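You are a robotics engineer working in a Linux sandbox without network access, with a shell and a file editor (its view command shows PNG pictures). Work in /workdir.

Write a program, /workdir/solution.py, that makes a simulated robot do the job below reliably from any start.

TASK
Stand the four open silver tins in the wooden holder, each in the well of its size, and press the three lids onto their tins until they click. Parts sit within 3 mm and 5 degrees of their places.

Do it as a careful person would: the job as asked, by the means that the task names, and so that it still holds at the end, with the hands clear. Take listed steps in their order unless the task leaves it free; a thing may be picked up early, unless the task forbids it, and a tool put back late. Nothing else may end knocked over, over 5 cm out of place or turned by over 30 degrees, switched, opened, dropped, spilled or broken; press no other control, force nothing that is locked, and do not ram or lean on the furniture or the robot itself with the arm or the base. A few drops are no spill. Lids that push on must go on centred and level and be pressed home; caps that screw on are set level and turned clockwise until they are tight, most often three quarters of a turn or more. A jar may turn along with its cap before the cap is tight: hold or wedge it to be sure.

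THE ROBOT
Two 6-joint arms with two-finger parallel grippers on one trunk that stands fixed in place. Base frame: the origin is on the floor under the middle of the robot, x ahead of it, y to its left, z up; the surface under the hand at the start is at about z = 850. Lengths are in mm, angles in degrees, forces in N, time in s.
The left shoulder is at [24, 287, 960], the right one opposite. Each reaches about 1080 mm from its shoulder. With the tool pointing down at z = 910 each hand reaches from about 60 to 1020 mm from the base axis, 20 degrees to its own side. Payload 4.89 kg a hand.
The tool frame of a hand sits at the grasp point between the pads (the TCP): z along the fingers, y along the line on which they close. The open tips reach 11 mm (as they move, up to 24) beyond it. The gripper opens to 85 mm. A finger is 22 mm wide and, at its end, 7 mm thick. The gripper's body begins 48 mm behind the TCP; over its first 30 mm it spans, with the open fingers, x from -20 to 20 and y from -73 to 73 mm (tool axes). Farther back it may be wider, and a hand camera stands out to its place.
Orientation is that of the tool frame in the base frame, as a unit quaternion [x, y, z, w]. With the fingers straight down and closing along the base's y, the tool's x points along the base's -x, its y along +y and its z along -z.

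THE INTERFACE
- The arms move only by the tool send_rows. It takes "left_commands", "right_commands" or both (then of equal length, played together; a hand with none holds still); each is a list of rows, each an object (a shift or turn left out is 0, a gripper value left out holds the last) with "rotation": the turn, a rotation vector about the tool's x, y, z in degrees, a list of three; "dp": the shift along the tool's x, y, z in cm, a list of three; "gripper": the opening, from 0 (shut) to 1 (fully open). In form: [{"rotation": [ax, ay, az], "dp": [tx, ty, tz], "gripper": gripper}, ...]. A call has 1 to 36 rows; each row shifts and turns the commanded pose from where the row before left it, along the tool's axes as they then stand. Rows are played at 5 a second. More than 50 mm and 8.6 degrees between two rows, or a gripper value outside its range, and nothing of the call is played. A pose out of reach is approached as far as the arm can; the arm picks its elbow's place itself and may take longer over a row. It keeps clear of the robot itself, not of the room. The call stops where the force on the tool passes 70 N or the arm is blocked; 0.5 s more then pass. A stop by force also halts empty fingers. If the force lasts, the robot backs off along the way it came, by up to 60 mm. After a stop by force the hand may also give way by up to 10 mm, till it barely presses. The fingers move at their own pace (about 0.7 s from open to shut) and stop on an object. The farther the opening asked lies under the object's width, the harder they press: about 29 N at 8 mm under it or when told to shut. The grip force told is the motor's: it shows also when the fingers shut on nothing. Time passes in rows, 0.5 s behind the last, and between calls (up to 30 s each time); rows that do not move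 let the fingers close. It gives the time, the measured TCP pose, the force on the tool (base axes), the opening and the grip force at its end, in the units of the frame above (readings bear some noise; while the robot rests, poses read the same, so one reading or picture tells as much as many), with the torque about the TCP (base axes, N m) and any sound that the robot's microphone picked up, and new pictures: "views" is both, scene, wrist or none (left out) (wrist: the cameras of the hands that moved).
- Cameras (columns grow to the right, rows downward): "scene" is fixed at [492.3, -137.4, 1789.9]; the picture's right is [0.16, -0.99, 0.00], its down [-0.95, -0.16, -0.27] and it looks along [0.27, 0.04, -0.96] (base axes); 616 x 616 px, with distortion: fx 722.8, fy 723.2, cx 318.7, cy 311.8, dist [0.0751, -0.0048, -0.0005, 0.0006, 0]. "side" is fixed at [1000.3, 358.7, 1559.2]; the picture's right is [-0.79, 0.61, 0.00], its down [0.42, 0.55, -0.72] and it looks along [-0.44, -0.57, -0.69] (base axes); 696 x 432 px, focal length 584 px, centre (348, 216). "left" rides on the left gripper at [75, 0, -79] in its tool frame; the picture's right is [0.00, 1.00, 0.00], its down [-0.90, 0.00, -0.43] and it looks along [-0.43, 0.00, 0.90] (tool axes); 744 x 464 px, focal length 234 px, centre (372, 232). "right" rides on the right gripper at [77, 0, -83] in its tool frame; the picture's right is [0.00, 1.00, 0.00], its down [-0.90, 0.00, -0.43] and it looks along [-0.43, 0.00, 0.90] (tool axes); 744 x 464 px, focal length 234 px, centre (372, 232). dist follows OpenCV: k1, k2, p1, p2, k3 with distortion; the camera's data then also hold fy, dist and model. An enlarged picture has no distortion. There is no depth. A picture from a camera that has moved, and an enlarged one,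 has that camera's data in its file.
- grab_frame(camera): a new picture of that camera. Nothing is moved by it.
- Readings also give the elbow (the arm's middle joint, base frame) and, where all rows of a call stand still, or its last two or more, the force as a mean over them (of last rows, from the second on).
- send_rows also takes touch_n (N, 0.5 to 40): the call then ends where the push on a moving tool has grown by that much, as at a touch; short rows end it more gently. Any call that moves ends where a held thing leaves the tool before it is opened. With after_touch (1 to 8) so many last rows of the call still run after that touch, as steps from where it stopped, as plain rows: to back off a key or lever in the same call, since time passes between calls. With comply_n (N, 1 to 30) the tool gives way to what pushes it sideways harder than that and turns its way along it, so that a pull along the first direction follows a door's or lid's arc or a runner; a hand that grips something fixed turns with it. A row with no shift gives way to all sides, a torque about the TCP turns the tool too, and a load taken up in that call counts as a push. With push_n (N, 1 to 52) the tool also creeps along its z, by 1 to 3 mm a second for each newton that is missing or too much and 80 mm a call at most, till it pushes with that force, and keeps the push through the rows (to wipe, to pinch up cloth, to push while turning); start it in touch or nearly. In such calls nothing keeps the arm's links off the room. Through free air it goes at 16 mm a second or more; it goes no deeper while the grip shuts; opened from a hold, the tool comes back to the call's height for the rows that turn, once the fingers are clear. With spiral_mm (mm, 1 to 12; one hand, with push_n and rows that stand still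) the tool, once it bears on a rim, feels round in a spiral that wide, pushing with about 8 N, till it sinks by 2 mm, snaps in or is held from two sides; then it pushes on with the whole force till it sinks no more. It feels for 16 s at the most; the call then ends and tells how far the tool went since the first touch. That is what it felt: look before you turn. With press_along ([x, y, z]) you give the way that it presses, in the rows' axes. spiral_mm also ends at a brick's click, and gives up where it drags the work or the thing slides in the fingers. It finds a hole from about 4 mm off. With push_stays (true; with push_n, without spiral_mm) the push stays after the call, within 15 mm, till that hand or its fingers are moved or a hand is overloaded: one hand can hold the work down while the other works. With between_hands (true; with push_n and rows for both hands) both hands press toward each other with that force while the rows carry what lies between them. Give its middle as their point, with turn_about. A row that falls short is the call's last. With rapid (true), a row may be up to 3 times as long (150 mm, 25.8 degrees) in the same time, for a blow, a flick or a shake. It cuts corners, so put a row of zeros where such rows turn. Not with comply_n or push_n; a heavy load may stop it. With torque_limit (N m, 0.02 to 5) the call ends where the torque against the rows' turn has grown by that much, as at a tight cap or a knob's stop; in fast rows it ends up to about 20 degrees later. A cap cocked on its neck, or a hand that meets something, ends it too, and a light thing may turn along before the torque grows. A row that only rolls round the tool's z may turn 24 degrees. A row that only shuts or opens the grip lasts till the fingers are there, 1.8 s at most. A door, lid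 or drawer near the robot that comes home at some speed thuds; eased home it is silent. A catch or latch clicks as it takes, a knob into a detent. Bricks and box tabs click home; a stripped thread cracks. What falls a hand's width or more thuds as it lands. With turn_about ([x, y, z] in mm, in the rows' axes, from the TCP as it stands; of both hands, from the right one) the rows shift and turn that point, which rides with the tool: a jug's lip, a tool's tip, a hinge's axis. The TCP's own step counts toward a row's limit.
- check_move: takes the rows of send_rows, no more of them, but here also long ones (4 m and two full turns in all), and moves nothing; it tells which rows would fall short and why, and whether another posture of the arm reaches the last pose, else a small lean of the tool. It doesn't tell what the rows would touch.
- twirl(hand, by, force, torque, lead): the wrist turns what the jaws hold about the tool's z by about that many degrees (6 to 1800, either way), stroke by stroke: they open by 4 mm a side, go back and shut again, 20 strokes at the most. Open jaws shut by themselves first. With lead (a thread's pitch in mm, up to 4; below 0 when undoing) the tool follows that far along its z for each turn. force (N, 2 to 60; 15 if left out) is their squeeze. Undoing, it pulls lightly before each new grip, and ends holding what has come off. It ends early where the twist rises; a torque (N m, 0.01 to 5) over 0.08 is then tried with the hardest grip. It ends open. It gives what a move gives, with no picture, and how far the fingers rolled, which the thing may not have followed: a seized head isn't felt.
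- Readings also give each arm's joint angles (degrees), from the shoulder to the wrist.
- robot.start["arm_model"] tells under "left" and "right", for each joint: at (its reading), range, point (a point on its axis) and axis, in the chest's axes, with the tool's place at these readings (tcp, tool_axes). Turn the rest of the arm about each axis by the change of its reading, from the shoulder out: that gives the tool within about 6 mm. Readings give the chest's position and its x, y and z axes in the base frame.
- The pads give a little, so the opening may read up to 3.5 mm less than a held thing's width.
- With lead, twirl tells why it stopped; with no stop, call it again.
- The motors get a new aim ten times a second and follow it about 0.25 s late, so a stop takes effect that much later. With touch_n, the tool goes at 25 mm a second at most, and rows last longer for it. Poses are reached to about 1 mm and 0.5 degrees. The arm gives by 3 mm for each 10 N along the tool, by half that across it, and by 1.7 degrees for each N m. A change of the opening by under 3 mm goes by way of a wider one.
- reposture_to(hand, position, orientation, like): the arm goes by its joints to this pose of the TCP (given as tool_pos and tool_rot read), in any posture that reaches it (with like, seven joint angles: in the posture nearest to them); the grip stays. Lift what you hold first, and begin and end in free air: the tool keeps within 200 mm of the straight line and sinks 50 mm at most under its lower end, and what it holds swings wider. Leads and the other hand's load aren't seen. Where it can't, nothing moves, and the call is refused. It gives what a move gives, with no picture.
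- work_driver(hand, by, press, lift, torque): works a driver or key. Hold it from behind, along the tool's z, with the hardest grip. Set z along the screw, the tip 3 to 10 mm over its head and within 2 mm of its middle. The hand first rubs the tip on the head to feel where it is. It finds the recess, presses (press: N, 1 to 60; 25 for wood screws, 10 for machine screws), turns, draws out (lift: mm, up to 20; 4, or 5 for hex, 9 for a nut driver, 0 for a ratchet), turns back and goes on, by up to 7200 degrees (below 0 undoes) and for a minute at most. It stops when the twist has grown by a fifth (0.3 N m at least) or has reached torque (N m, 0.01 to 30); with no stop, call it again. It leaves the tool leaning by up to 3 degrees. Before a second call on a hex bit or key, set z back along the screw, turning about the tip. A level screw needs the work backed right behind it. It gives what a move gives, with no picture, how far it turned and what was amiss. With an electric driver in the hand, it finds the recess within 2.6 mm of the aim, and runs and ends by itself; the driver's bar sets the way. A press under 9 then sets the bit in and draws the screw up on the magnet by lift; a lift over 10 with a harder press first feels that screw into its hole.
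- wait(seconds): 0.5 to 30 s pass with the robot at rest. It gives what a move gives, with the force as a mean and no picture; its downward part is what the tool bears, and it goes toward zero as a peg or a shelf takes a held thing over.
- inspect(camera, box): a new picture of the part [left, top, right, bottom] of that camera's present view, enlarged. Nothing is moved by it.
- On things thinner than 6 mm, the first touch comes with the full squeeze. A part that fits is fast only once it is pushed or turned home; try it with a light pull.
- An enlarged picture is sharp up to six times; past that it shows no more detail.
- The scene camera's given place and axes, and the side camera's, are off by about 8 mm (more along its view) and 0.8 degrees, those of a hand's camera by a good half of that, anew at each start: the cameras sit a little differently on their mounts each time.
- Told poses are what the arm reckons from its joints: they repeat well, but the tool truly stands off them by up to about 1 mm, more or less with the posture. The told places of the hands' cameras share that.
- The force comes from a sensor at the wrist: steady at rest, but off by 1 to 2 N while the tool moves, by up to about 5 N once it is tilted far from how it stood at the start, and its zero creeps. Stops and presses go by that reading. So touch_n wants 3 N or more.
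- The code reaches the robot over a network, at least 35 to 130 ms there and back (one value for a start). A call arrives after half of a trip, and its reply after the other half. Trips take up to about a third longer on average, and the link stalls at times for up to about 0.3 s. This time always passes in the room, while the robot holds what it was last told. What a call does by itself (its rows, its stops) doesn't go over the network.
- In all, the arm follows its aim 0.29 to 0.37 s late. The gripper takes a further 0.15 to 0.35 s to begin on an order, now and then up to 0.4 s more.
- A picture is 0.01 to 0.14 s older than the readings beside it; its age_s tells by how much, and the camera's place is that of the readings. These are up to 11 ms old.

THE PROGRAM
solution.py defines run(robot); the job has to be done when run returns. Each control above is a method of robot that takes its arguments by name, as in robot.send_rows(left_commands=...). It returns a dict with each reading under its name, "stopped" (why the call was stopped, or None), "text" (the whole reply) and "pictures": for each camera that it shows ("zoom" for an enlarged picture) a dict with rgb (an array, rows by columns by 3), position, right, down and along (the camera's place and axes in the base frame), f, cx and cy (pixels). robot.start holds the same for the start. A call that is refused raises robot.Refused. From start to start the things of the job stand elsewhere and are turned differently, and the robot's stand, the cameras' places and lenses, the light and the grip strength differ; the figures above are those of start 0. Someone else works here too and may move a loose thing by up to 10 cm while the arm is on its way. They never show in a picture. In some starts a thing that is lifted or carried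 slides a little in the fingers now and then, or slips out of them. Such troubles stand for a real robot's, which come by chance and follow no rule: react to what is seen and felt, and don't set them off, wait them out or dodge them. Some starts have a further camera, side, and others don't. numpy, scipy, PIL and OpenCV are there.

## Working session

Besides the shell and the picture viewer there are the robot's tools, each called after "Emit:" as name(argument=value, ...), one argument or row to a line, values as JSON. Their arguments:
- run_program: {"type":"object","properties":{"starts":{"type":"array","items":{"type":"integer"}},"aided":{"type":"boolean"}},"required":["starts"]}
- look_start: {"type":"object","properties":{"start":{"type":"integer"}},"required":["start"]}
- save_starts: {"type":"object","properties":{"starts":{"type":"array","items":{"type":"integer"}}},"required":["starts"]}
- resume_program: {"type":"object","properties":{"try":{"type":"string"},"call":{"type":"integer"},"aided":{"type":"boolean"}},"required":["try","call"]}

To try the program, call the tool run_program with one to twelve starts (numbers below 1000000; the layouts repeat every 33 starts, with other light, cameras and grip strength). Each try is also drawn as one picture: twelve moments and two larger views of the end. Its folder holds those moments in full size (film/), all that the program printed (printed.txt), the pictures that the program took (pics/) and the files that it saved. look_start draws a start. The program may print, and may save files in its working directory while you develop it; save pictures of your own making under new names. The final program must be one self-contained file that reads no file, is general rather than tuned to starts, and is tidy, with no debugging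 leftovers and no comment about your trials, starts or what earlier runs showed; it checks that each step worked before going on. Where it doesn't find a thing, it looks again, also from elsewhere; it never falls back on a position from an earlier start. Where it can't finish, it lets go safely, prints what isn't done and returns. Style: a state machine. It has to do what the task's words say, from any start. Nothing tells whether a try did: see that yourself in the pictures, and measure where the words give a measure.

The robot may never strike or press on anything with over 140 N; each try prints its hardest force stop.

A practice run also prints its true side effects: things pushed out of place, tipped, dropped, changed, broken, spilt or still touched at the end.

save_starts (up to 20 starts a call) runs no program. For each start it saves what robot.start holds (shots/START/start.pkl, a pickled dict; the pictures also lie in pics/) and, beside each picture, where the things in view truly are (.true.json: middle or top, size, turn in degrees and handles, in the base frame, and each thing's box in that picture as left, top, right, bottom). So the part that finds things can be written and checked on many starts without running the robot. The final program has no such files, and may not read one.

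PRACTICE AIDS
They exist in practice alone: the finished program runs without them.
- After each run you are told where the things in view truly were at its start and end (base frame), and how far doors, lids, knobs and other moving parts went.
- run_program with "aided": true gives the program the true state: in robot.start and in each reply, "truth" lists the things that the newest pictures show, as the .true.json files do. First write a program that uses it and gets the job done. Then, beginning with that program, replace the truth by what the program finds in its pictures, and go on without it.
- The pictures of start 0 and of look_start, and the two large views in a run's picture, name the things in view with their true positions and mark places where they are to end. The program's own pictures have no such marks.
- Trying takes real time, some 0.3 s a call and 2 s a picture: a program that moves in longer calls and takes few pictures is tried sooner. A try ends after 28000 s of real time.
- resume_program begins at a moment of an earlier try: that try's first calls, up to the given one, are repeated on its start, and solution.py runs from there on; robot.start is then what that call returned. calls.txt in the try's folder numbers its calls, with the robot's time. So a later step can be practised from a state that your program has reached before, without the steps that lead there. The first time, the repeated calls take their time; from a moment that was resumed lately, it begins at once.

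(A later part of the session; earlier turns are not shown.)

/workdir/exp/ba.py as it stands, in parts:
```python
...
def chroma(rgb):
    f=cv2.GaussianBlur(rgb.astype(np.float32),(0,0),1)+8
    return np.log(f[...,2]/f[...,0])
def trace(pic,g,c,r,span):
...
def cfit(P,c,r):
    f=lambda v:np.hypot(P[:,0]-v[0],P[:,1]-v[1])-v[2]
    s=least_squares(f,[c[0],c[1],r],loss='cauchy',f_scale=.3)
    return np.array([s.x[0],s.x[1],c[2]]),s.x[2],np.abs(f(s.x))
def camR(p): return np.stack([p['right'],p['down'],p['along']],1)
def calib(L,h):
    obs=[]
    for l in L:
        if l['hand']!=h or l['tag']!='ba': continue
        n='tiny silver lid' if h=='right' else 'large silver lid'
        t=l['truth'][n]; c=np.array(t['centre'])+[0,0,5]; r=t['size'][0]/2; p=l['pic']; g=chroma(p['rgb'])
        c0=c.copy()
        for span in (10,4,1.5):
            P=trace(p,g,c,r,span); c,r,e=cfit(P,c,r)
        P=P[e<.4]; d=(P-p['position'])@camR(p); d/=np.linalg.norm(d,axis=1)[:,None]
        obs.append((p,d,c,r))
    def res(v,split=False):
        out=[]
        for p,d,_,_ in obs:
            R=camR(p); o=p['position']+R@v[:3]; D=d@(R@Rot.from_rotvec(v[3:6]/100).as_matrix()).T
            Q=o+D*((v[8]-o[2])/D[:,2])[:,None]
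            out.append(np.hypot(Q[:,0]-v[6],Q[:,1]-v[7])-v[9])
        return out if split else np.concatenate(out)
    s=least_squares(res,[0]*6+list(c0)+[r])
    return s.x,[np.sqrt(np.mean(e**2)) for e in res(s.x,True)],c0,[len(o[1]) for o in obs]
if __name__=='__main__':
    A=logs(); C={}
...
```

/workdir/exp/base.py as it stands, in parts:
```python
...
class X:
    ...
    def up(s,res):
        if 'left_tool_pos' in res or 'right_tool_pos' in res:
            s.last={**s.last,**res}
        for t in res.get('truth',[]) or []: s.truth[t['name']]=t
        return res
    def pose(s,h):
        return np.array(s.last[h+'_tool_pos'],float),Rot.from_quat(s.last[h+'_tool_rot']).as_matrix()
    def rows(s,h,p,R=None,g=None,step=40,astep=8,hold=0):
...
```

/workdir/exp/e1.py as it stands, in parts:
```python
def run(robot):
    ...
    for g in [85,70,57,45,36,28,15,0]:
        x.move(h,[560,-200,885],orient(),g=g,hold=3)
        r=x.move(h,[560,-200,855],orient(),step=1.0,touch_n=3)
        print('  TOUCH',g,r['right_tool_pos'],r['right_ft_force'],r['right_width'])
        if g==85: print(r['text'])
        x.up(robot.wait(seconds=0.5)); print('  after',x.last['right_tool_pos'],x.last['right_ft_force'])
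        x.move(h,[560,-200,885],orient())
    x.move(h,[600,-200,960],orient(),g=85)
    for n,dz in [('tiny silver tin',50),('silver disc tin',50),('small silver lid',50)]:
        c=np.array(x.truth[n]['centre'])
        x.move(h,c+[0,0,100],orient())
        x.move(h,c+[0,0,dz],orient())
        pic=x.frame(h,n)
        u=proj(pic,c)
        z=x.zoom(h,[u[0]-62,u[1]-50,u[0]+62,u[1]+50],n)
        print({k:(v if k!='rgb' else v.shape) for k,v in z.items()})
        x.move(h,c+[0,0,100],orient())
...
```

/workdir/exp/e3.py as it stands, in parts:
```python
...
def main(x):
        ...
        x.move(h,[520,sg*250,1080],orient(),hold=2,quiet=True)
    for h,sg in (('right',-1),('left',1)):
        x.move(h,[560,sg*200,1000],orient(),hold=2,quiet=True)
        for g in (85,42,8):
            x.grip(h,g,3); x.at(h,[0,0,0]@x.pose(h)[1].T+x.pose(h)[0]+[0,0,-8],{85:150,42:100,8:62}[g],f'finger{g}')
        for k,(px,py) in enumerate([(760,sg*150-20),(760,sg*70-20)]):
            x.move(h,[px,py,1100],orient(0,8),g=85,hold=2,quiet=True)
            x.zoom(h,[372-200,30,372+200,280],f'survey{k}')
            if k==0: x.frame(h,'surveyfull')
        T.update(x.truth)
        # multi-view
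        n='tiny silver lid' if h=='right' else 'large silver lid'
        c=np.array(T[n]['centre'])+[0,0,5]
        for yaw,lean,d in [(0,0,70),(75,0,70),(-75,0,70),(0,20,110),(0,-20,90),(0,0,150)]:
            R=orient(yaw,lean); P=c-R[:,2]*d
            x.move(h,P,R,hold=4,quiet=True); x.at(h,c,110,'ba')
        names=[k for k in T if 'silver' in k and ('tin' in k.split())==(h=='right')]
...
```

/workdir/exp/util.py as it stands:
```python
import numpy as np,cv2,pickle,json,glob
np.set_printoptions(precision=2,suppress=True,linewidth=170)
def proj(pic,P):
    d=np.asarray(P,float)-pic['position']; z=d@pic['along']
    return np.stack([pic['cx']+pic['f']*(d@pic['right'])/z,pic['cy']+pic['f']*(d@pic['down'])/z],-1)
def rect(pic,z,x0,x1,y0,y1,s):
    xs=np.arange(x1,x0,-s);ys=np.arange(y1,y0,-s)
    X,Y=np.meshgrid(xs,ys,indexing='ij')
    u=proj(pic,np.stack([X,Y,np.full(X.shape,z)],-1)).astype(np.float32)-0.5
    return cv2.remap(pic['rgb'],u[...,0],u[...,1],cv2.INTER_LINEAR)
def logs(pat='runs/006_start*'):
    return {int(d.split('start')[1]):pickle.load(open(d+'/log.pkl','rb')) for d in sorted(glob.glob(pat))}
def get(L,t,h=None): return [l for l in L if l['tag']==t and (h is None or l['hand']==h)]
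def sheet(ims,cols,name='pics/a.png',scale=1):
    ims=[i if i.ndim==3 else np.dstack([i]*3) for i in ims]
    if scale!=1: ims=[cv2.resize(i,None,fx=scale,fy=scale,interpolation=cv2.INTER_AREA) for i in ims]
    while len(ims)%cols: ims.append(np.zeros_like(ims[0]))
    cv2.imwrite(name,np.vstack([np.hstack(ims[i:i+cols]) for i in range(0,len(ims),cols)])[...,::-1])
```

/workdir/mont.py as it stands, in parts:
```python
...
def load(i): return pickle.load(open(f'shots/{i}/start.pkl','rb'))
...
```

```bash
cd /workdir; cat > exp/fing.py <<'E'
import sys; sys.path.insert(0,'exp')
from ba import *
NOM={'left':np.array([75,0,-79.]),'right':np.array([77,0,-83.])}
def tool(l):
    h=l['hand']; return np.array(l['read'][h+'_tool_pos']),Rot.from_quat(l['read'][h+'_tool_rot']).as_matrix()
A=logs()
# nominal mount
M={}
for h in NOM:
    ts=[];rs=[]
    for s,L in A.items():
        t=[(tool(l)[1].T@(l['pic']['position']-tool(l)[0])) for l in L if l['hand']==h]; r=[tool(l)[1].T@camR(l['pic']) for l in L if l['hand']==h]
        print(s,h,np.mean(t,0),np.std(t,0),np.round(np.mean(r,0)[:,2],4).tolist()); ts+=t;rs+=r
    M[h]=(np.mean(ts,0),Rot.from_matrix(rs).mean().as_matrix())
def segs(G):
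    xa,za,yi,xi,zt,yo=G
    S=[]
    for s in(-1,1):
        S+=[([xa,s*44,za],[xa,s*48.5,za],[0,0,1]),([xi,s*yi,5],[xi,s*yi,-22],[0,-s,0]),([6,s*yi,zt],[-6,s*yi,zt],[0,-s,0]),([11,s*yo,6.5],[11,s*yo,2],[0,s,0])]
    return [tuple(np.array(x,float) for x in q) for q in S]
def cam(h,v,p):
    t,R=M[h]; R2=R@Rot.from_rotvec(v[3:6]/100).as_matrix()
    return dict(position=t+R@v[:3],right=R2[:,0],down=R2[:,1],along=R2[:,2],f=p['f'],cx=p['cx'],cy=p['cy'])
def edges(p,c,G,span):
    g=cv2.GaussianBlur(p['rgb'].astype(np.float32).mean(2),(0,0),1); out=[]
    for a,b,n in segs(G):
        P=a+np.linspace(0,1,16)[:,None]*(b-a); u=proj(c,P); d=u[-1]-u[0]; m=np.array([d[1],-d[0]])/np.hypot(*d)
        m*=np.sign(m@(proj(c,a+n)-u[0])); t=np.arange(-span,span,.25)
        U=u[:,None]+t[None,:,None]*m; pr=map_coordinates(g,[U[...,1]-.5,U[...,0]-.5],order=1,cval=np.nan)
        gr=gaussian_filter1d(pr,2,axis=1,order=1); ok=np.isfinite(gr).all(1); gr=np.nan_to_num(gr); k=gr.argmax(1)
        out.append((u+t[k][:,None]*m)[ok&(gr.max(1)>1)])
    return out
def fres(c,G,E):
    o=[]
    for (a,b,n),e in zip(segs(G),E):
        u,w=proj(c,a),proj(c,b); d=w-u; m=np.array([d[1],-d[0]])/np.hypot(*d); o.append((e-u)@m)
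    return np.concatenate(o)
def tips(p):
    g=cv2.GaussianBlur(p['rgb'].astype(np.float32).mean(2),(0,0),1.5); m=(g<.62*np.median(g[:150])).astype(np.uint8)
    m=cv2.morphologyEx(m,cv2.MORPH_OPEN,np.ones((9,9))); out=[]
    for x0 in(0,372):
        k=m[:,x0:x0+372]; r=np.argmax(k.sum(1)>20); out.append([x0+np.nonzero(k[r+2])[0].mean(),r])
    return np.array(out)
G0=np.array([10,10,42.5,-11,11,50.])
def fcal(h,p,G,rot=True):
    T=tips(p)
    v=least_squares(lambda v:(proj(cam(h,np.r_[v,0,0,0],p),[[G[0],-46,G[1]],[G[0],46,G[1]]])-T).ravel(),[0,0,0]).x; v=np.r_[v,0,0,0]
    for span in(10,5):
        E=edges(p,cam(h,v,p),G,span)
        v=least_squares(lambda v:np.r_[fres(cam(h,v,p),G,E)/.6,v[3:]/(.8 if rot else .001)],v,loss='soft_l1').x
    return v,E
def lidobs(L,h,v):
    obs=[]
    for l in L:
        if l['hand']!=h or not(l['tag']=='ba' or 'lid' in l['tag'] or l['tag'].startswith('survey') and l['tag']!='surveyfull'): continue
        p0=l['pic']; R=camR(p0); R2=R@Rot.from_rotvec(v[3:6]/100).as_matrix()
        p=dict(p0,position=p0['position']+R@v[:3],right=R2[:,0],down=R2[:,1],along=R2[:,2]); g=chroma(p['rgb'])
        for j,n in enumerate(['tiny silver lid','small silver lid','large silver lid']):
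            t=l['truth'][n]; c=np.array(t['centre'])+[0,0,5]; r=t['size'][0]/2-1.2
            u=proj(p,c)
            if not(60<u[0]<684 and 50<u[1]<410): continue
            for span in (5,3,1.5):
                P=trace(p,g,c,r,span)
                if len(P)<60: break
                c,r,e=cfit(P,c,r)
            else:
                if (e<.4).sum()<64: continue
                P=P[e<.4][::3]; d=(P-p['position'])@camR(p); d/=np.linalg.norm(d,axis=1)[:,None]
                obs.append((p0,d,j,np.array(t['centre'])+[0,0,5]))
    return obs
def lres(v,X,rad,obs):
    out=[]
    for p,d,j,_ in obs:
        R=camR(p); o=p['position']+R@v[:3]; D=d@(R@Rot.from_rotvec(v[3:6]/100).as_matrix()).T
        Q=o+D*((X[6]-o[2])/D[:,2])[:,None]
        out.append(np.hypot(Q[:,0]-X[2*j],Q[:,1]-X[2*j+1])-rad[j])
    return np.concatenate(out)
if __name__=='__main__':
    D=[]
    for s,L in A.items():
        for h in NOM:
            p=get(L,'finger85',h)[0]['pic']; v,E=fcal(h,p,G0,False); obs=lidobs(L,h,v)
            X=np.r_[np.concatenate([L[0]['truth'][n+' silver lid']['centre'][:2] for n in('tiny','small','large')]),860]
            D.append((s,h,p,E,obs,v,X))
    def res(w):
        G=w[:6]; rad=w[6:9]; o=[(G-G0)/[1,2,1,1,2,2]]
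        for i,(s,h,p,E,obs,_,X0) in enumerate(D):
            v=w[9+13*i:15+13*i]; X=w[15+13*i:22+13*i]
            o+=[fres(cam(h,v,p),G,E)/.6,lres(v,X,rad,obs)/.4,v[3:]/.8,(X-X0)/1]
        return np.concatenate(o)
    w=np.concatenate([G0,[13.8,17,27.3]]+[np.r_[d[5],d[6]] for d in D])
    w=least_squares(res,w,loss='soft_l1',max_nfev=15,x_scale='jac').x; G=w[:6]
    print('G',G,'rad',w[6:9])
    for i,(s,h,p,E,obs,_,X0) in enumerate(D):
        v=w[9+13*i:15+13*i]; X=w[15+13*i:22+13*i]; v2,E2=fcal(h,p,G)
        f=lambda X:np.r_[lres(v2,X,w[6:9],obs),(X-X0)*.01]; X2=least_squares(f,X0).x
        print(s,h,len(obs),'v',v,'frms %.2f lrms %.2f'%(fres(cam(h,v,p),G,E).std(),lres(v,X,w[6:9],obs).std()),'| finger only dv',v2-v,'lrms %.2f'%lres(v2,X2,w[6:9],obs).std(),X2-X0)
    pickle.dump((M,G),open('exp/fing.pkl','wb'))
E
time python3 exp/fing.py
```

```text
0 left [ 75.81   0.08 -80.06] [0.23 0.3  0.19] [-0.4319, 0.0005, 0.9019]
14 left [ 77.14  -0.74 -83.9 ] [0.32 0.22 0.16] [-0.4296, 0.0013, 0.903]
15 left [ 77.21   0.76 -84.  ] [0.3  0.29 0.18] [-0.4286, -0.0002, 0.9035]
17 left [ 76.31   0.17 -83.58] [0.2  0.28 0.16] [-0.43, -0.0, 0.9028]
22 left [ 76.8   -0.53 -83.67] [0.25 0.23 0.12] [-0.4293, 0.0001, 0.9032]
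9 left [ 76.34  -0.35 -83.74] [0.3  0.27 0.15] [-0.43, 0.0003, 0.9028]
0 right [ 76.11  -1.04 -82.76] [0.33 0.37 0.19] [-0.4315, 0.0004, 0.9021]
14 right [ 75.7    0.71 -82.78] [0.37 0.49 0.27] [-0.4293, 0.0016, 0.9031]
15 right [ 77.09  -1.33 -82.85] [0.52 0.31 0.18] [-0.4288, 0.0002, 0.9034]
17 right [ 77.83   0.42 -82.99] [0.29 0.35 0.28] [-0.43, 0.0001, 0.9028]
22 right [ 76.41   0.85 -82.89] [0.33 0.32 0.19] [-0.4293, 0.0, 0.9031]
9 right [ 77.24   1.03 -82.84] [0.4  0.3  0.17] [-0.4301, 0.0005, 0.9028]
G [  9.16  10.01  43.22 -11.64  11.49  49.54] rad [13.91 17.2  27.37]
0 left 22 v [ -1.42  -1.19 -12.38   1.    -0.08   0.63] frms 0.24 lrms 0.37 | finger only dv [ 0.02 -0.38  0.22 -0.32  0.02  0.11] lrms 0.42 [ 0.27  0.2  -0.21  0.61  0.5   0.02 -2.16]
0 right 14 v [-0.67 -7.57 -0.24  0.4   0.23  0.21] frms 0.16 lrms 0.21 | finger only dv [ 0.01  0.26 -0.1   0.23 -0.02 -0.01] lrms 0.25 [ 0.98 -0.65  0.43 -0.31  1.3  -0.27  0.05]
14 left 23 v [ 2.72 -0.88 -7.02 -0.3  -0.19  0.32] frms 0.32 lrms 0.20 | finger only dv [ 0.12  0.25 -0.11  0.22 -0.11 -0.06] lrms 0.25 [-0.76 -1.37 -0.59 -0.74 -0.84 -1.27 -0.01]
14 right 7 v [ 1.52 -2.18 13.09 -0.55  0.7   0.69] frms 0.52 lrms 0.22 | finger only dv [-0.37  0.32 -0.1   0.31  0.27 -0.09] lrms 0.34 [ 0.6   0.82  0.    0.    0.    0.   -1.18]
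15 left 22 v [-4.08 -1.82 -3.04 -0.6   0.52 -0.04] frms 0.21 lrms 0.20 | finger only dv [ 0.39  0.35 -0.16  0.33 -0.24  0.19] lrms 0.32 [-0.71  0.59 -1.28  1.26 -1.13  0.96  0.18]
15 right 11 v [ 0.94 -1.19 -2.96 -0.55  0.   -1.05] frms 0.17 lrms 0.16 | finger only dv [ 0.2   0.59 -0.17  0.51 -0.14  0.01] lrms 0.29 [ 0.24 -2.23 -1.09 -2.09 -0.84 -2.09 -1.  ]
17 left 23 v [ 6.37  2.98  5.96 -0.07  0.32 -0.63] frms 0.17 lrms 0.17 | finger only dv [ 0.01  0.16 -0.05  0.16 -0.03 -0.06] lrms 0.20 [-0.08 -0.52  0.34 -0.63  0.08 -0.46 -0.74]
17 right 9 v [-0.77 -2.09 12.76  0.11  0.92  0.11] frms 0.47 lrms 0.11 | finger only dv [ 0.15 -0.43  0.16 -0.45 -0.12  0.04] lrms 0.17 [-0.9  -0.29 -0.35 -0.33  0.    0.   -0.56]
22 left 24 v [-5.29 -0.49 -6.66 -0.47 -0.27 -0.03] frms 0.16 lrms 0.22 | finger only dv [ 0.02  0.45 -0.19  0.4  -0.03 -0.03] lrms 0.29 [-0.51 -0.14 -0.7  -0.86 -0.68 -0.77  0.01]
22 right 11 v [-4.72 -6.43 -7.46 -0.21  0.05  0.68] frms 0.23 lrms 0.21 | finger only dv [-0.03  0.8  -0.28  0.68 -0.03 -0.09] lrms 0.46 [-0.31  1.04 -1.03  0.6  -1.62  0.44 -2.03]
9 left 22 v [-0.24 -1.2   2.5  -0.81  0.1   0.06] frms 0.59 lrms 0.16 | finger only dv [ 0.17  0.29 -0.12  0.27 -0.11  0.05] lrms 0.22 [-0.23 -0.44  0.15 -0.36  0.31 -0.38  0.25]
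9 right 13 v [ 4.15 -3.3  -6.71  0.05  0.56  0.95] frms 0.57 lrms 0.26 | finger only dv [-0.2   1.35 -0.4   1.13  0.1  -0.09] lrms 0.65 [-1.39  1.04 -1.87  1.16 -2.43  1.08 -0.62]
real	0m17.557s
user	0m18.441s
sys	0m0.583s
```

```bash
cd /workdir; python3 - <<'E'
s=open('exp/fing.py').read()
s=s.replace("        print(s,h,np.mean(t,0),np.std(t,0),np.round(np.mean(r,0)[:,2],4).tolist()); ts+=t;rs+=r","        ts+=t;rs+=r")
s=s.replace("def segs(G):","""MODE=sys.argv[1] if len(sys.argv)>1 else 'quat'
for s,L in A.items():
    for l in L:
        h=l['hand']; p=l['pic']; P,R=tool(l); t,Rc=M[h]
        if MODE=='axes':
            r=Rot.from_matrix([tool(k)[1].T@camR(k['pic']) for k in L if k['hand']==h and 'done' not in k['pic']] if ('m',s,h) not in M else [M['m',s,h]]).mean().as_matrix(); M['m',s,h]=r
            R=camR(p)@r.T
        C=R@Rc; p.update(position=P+R@t,right=C[:,0],down=C[:,1],along=C[:,2],done=1)
def segs(G):""")
open('exp/fing.py','w').write(s)
E
python3 exp/fing.py quat; python3 exp/fing.py axes | cut -c1-150
```

```text
G [  9.24  10.17  43.2  -11.61  11.71  49.54] rad [13.9  17.2  27.37]
0 left 22 v [ -1.52  -2.38 -11.68   0.11   0.01   0.65] frms 0.16 lrms 0.23 | finger only dv [ 0.24  0.66 -0.23  0.55 -0.15  0.1 ] lrms 0.37 [-0.43 -0.21 -1.26 -0.02 -0.23 -0.23 -0.64]
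0 right 14 v [-0.42 -7.72  0.01  0.35  0.02  0.21] frms 0.17 lrms 0.22 | finger only dv [-0.29  0.35 -0.12  0.31  0.22 -0.02] lrms 0.30 [-0.2   0.58 -0.83  1.01 -0.15  1.04 -0.19]
14 left 23 v [ 2.42 -0.77 -6.9  -0.11  0.04  0.31] frms 0.36 lrms 0.26 | finger only dv [ 0.29  0.09 -0.02  0.09 -0.24 -0.07] lrms 0.32 [-0.21 -0.9   0.09 -0.39 -0.31 -0.81 -0.87]
14 right 7 v [ 1.25 -2.2  13.28 -0.44  0.89  0.56] frms 0.52 lrms 0.19 | finger only dv [-0.11  0.14 -0.03  0.13  0.1   0.03] lrms 0.22 [-0.42 -0.03  0.    0.    0.    0.   -1.  ]
15 left 22 v [-3.95 -1.76 -2.89 -0.43  0.45  0.04] frms 0.15 lrms 0.21 | finger only dv [ 0.18  0.04 -0.03  0.05 -0.1   0.09] lrms 0.22 [ 0.38  0.   -0.14  0.55 -0.11  0.29 -0.44]
15 right 11 v [ 0.9  -1.25 -2.75 -0.5   0.02 -1.1 ] frms 0.18 lrms 0.17 | finger only dv [ 0.23  0.53 -0.15  0.45 -0.15  0.04] lrms 0.28 [ 0.76 -0.59 -0.54  0.11 -0.22 -0.2  -0.9 ]
17 left 23 v [ 6.25  3.01  6.13  0.08  0.43 -0.61] frms 0.22 lrms 0.17 | finger only dv [ 0.16  0.03  0.02  0.03 -0.16 -0.08] lrms 0.21 [-0.36 -0.94  0.03 -1.03 -0.34 -0.7  -1.54]
17 right 9 v [-1.02 -2.14 12.97  0.18  1.11  0.06] frms 0.49 lrms 0.17 | finger only dv [ 0.45 -0.58  0.21 -0.61 -0.35  0.11] lrms 0.26 [ 0.47 -0.39  1.24 -0.47  0.    0.   -1.03]
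22 left 24 v [-5.24 -0.67 -6.44 -0.52 -0.32 -0.07] frms 0.15 lrms 0.22 | finger only dv [-0.03  0.5  -0.16  0.43  0.03  0.01] lrms 0.30 [-0.29  0.49 -0.39 -0.2  -0.4  -0.26 -0.44]
22 right 10 v [-4.6  -6.31 -7.33 -0.01 -0.03  0.72] frms 0.23 lrms 0.21 | finger only dv [-0.11  0.53 -0.18  0.45  0.03 -0.12] lrms 0.37 [-0.48  0.18 -0.98 -0.53  0.    0.   -2.07]
9 left 22 v [-0.32 -1.35  2.72 -0.82  0.16  0.01] frms 0.58 lrms 0.17 | finger only dv [ 0.32  0.22 -0.08  0.2  -0.22  0.11] lrms 0.22 [-0.5  -0.07 -0.12 -0.12 -0.04 -0.15 -0.44]
9 right 13 v [ 4.03 -3.36 -6.5   0.1   0.62  0.87] frms 0.55 lrms 0.26 | finger only dv [-0.07  1.26 -0.36  1.05  0.03 -0.01] lrms 0.58 [-0.95  0.02 -1.33  0.17 -1.97  0.24 -0.7 ]
G [  9.34  10.13  43.22 -11.59  11.77  49.58] rad [13.9  17.2  27.38]
0 left 22 v [ -1.48  -2.45 -11.68   0.09  -0.02   0.65] frms 0.17 lrms 0.23 | finger only dv [ 0.19  0.62 -0.22  0.52 -0.11  0.11] lrms 0.36 [-0.41 -0
0 right 14 v [-0.55 -7.88  0.04  0.26  0.12  0.2 ] frms 0.16 lrms 0.19 | finger only dv [-0.13  0.4  -0.16  0.37  0.1  -0.01] lrms 0.28 [-0.21  0.46 -
14 left 23 v [ 2.45 -0.82 -6.9  -0.09 -0.    0.26] frms 0.32 lrms 0.20 | finger only dv [ 0.31  0.11 -0.04  0.1  -0.24 -0.01] lrms 0.24 [-0.25 -0.84  
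14 right 7 v [ 1.3  -2.34 13.31 -0.53  0.85  0.57] frms 0.51 lrms 0.19 | finger only dv [-0.26  0.12 -0.04  0.11  0.21 -0.01] lrms 0.24 [-0.47  0.02  
15 left 22 v [-3.94 -1.78 -2.91 -0.4   0.44  0.05] frms 0.14 lrms 0.19 | finger only dv [ 0.2   0.12 -0.05  0.11 -0.12  0.1 ] lrms 0.21 [ 0.17 -0.07 -
15 right 11 v [ 0.79 -1.29 -2.76 -0.48  0.11 -1.08] frms 0.16 lrms 0.17 | finger only dv [ 0.38  0.45 -0.11  0.39 -0.26  0.04] lrms 0.26 [ 0.74 -0.69 
17 left 23 v [ 6.23  2.9   6.14  0.03  0.44 -0.63] frms 0.19 lrms 0.16 | finger only dv [ 0.17  0.06  0.    0.06 -0.16 -0.06] lrms 0.20 [-0.44 -0.92 -
17 right 9 v [-1.04 -2.24 12.99  0.13  1.12  0.05] frms 0.48 lrms 0.15 | finger only dv [ 0.49 -0.55  0.2  -0.58 -0.38  0.12] lrms 0.24 [ 0.35 -0.41  
22 left 24 v [-5.34 -0.66 -6.46 -0.46 -0.25 -0.08] frms 0.15 lrms 0.21 | finger only dv [ 0.16  0.42 -0.16  0.37 -0.11  0.04] lrms 0.27 [-0.31  0.31 -
22 right 10 v [-4.73 -6.45 -7.3  -0.09  0.04  0.65] frms 0.19 lrms 0.19 | finger only dv [ 0.02  0.58 -0.21  0.5  -0.04 -0.05] lrms 0.37 [-0.61  0.19 
9 left 22 v [-0.35 -1.36  2.71 -0.79  0.19  0.04] frms 0.58 lrms 0.14 | finger only dv [ 0.36  0.26 -0.09  0.23 -0.26  0.08] lrms 0.21 [-0.6  -0.15 -0
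9 right 13 v [ 4.09 -3.41 -6.51  0.1   0.58  0.88] frms 0.55 lrms 0.23 | finger only dv [-0.11  1.27 -0.37  1.06  0.06 -0.01] lrms 0.58 [-1.    0.04 -
```

```bash
cd /workdir; cat > exp/f2.py <<'E'
import sys; sys.path.insert(0,'exp')
from fing import *
_,G=pickle.load(open('exp/fing.pkl','rb'))
for s,h in [(9,'right'),(9,'left'),(17,'right'),(15,'left')]:
    p=get(A[s],'finger85',h)[0]['pic']; v,E=fcal(h,p,G); r=fres(cam(h,v,p),G,E); i=0; print(s,h)
    for e in E: print('  ',np.round(r[i:i+len(e)],1).tolist()); i+=len(e)
E
python3 exp/f2.py axes
```

```text
9 right
   [0.1, -0.2, -0.2, -0.2, 0.1, 0.1, 0.1, -0.2, -0.2, -0.2, -0.2, -0.2, -0.2, -0.2, -0.2, -0.2]
   [-0.5, -0.5, -0.4, -0.4, -0.4, -0.4, -0.4, -0.1, 0.4, -0.4, -0.1, -0.1, -0.1, -0.1, 0.4]
   [-0.3, -0.3, -0.3, -0.3, -0.3, -0.3, -0.2, -0.2, -0.2, 0.0, -0.2, 0.0, -0.2, -0.2, 0.0, 0.0]
   [0.3, 0.3, 0.3, 0.3, 0.3, 0.3, 0.3, 0.3, 0.3, 0.3, 0.3, 0.3, 0.3, 0.3, 0.3, 0.3]
   [0.2, 0.2, -0.1, -0.1, -0.1, -0.1, -0.1, 0.2, 0.2, 0.2, 0.2, 0.2, 0.2, 0.2, 0.2, 0.2]
   [0.5, 0.5, 0.5, 0.2, 0.2, 0.2, 0.2, 0.2, -0.0, 0.2, 0.2, -0.0, -0.0, -0.0, -0.0, -0.3]
   [0.3, 0.1, 0.3, 0.1, 0.1, 0.1, 0.3, 0.0, 0.3, 0.0, 0.0, 0.0, 0.0, 0.3, 0.0, 0.0]
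   [-0.2, -0.2, -0.2, 0.0, -0.2, 0.0, -0.2, -0.2, -0.3, -0.3, -0.3, -0.3, -0.0, -0.3, -0.3, -0.3]
9 left
   [-0.2, -0.2, 0.0, 0.0, 0.0, 0.3, 0.3, 0.0, 0.0, 0.0, 0.0, 0.0, 0.0, 0.0, 0.0, 0.0]
   [-0.0, -0.0, 0.0, 0.0, 0.0, -0.2, 0.1, -0.2, -0.2, -0.1, -0.1, -0.1, -0.1, -0.1, 3.7, -0.0]
   [-0.0, 0.2, -0.0, -0.0, 0.2, -0.0, -0.0, 0.2, -0.1, 0.2, -0.1, -0.1, -0.1, -0.1, -0.1, -0.1]
   [-0.0, -0.0, -0.0, -0.0, -0.0, -0.0, 0.2, -0.0, 0.0, 0.0, 0.0, 0.0, 0.0, 0.0, 0.0, 0.0]
   [0.2, 0.2, 0.2, 0.2, -0.0, -0.3, -0.3, -0.0, -0.0, -0.0, -0.0, -0.0, -0.0, -0.0, -0.0, -0.0]
   [-0.0, 0.0, 0.0, 0.0, 0.0, -3.9, 0.1, -0.2, 0.1]
   [0.0, 0.0, -0.2, 0.0, 0.0, -0.2, 0.0, 0.0, 0.0, 0.2, -0.0, -0.0, -0.0, -0.0, -0.0, -0.0]
   [0.0, 0.0, 0.0, 0.0, 0.0, 0.0, 0.0, 0.3, 0.0, 0.0, 0.0, 0.0, 0.0, 0.0, 0.0, 0.0]
17 right
   [-0.0, -0.0, -0.0, -0.0, -0.0, 0.2, 0.2, -0.0, -0.0, -0.0, -0.0, -0.0, -0.0, -0.0, -0.0, -0.0]
   [0.2, -0.0, -0.0, -0.0, -0.0, -0.1, -0.1, -0.1, 1.7, -0.1, 1.6, -0.1, -0.2]
   [0.1, 0.1, 0.1, 0.0, 0.0, 0.0, 0.0, 0.2, 0.2, -0.0, -0.0, -0.1, -0.1, -0.1, -0.1, -0.1]
   [0.1, 0.0, -0.2, 0.0, 0.0, 0.0, 0.0, 0.0, 0.0, 0.0, -0.2, -0.2, 0.0, -0.2, -0.2, 0.0]
   [0.2, 0.2, 0.2, 0.2, -0.1, -0.3, -0.6, -0.3, -0.1, -0.1, -0.1, -0.1, -0.1, -0.1, -0.1, -0.1]
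   [-0.0, -0.0, 0.0, 0.0, 0.1, 0.3, 0.1, 0.1, 0.4, 0.2, 0.2, 0.3, -2.4, -3.7]
   [-0.3, -0.3, -0.0, 0.0, 0.0, -0.2, -0.2, 0.0, 0.0, -0.2, 0.0, 0.0, 0.0, -0.2, -0.2, 0.1]
   [-0.1, -0.1, -0.1, -0.0, 0.2, 0.2, -0.0, -0.0, -0.0, -0.0, -0.0, -0.0, 0.0, 0.3, 0.3, 0.3]
15 left
   [0.0, 0.0, 0.0, 0.0, 0.0, 0.3, 0.3, 0.0, 0.0, 0.0, 0.0, 0.0, 0.0, 0.0, 0.0, 0.0]
   [0.0, 0.0, 0.0, 0.0, 0.3, 0.0, 0.0, 0.0, 0.3, 0.0, 0.0, 0.0, 0.0, 0.0, 0.1, 0.1]
   [0.2, 0.2, -0.0, 0.2, -0.0, 0.2, -0.0, 0.2, -0.0, 0.2, -0.0, -0.0, -0.0, -0.0, 0.2, -0.0]
   [0.0, -0.2, -0.2, -0.2, 0.0, 0.0, -0.2, 0.0, -0.2, -0.2, -0.2, -0.2, 0.0, -0.2, -0.2, -0.2]
   [0.2, 0.2, 0.2, 0.2, -0.0, -0.0, -0.3, -0.0, -0.0, -0.0, -0.0, -0.0, -0.0, -0.0, -0.0, -0.0]
   [-0.2, 0.0, 0.0, 0.0, -0.2, 0.0, -0.2, 0.0, -0.2, 0.0, 0.0, 0.3, 0.0, 0.3, 0.0, 0.0]
   [0.0, 0.0, 0.0, 0.0, 0.0, 0.0, -0.2, 0.0, 0.0, 0.0, 0.0, 0.0, 0.0, 0.0, -0.2, 0.0]
   [0.0, 0.0, 0.0, 0.0, 0.0, 0.0, 0.0, 0.0, -0.2, 0.0, 0.0, 0.0, 0.0, 0.0, 0.0, 0.0]
```

```bash
cd /workdir
python3 - <<'E'
import sys; sys.path.insert(0,'exp')
from ba import *
A=logs(); ims=[];ims2=[]
for s in (0,9,17):
    for t,hw in [('tiny silver tin 135',60),('tiny silver tin 65',130)]:
        l=get(A[s],t)[0]; p=l['pic']; u=proj(p,l['truth']['tiny silver tin']['centre']).astype(int)
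        g=chroma(p['rgb']); g-=np.median(g[:100])
        c=lambda im:cv2.resize(im[max(0,u[1]-hw):u[1]+hw,u[0]-hw:u[0]+hw],(260,260))
        ims.append(c(p['rgb'])); ims2.append(c(np.ascontiguousarray(cv2.applyColorMap(np.clip((g+0.3)/0.9*255,0,255).astype(np.uint8),cv2.COLORMAP_TURBO)[...,::-1])))
sheet(ims+ims2,6)
E
```

```text
(no output)
```

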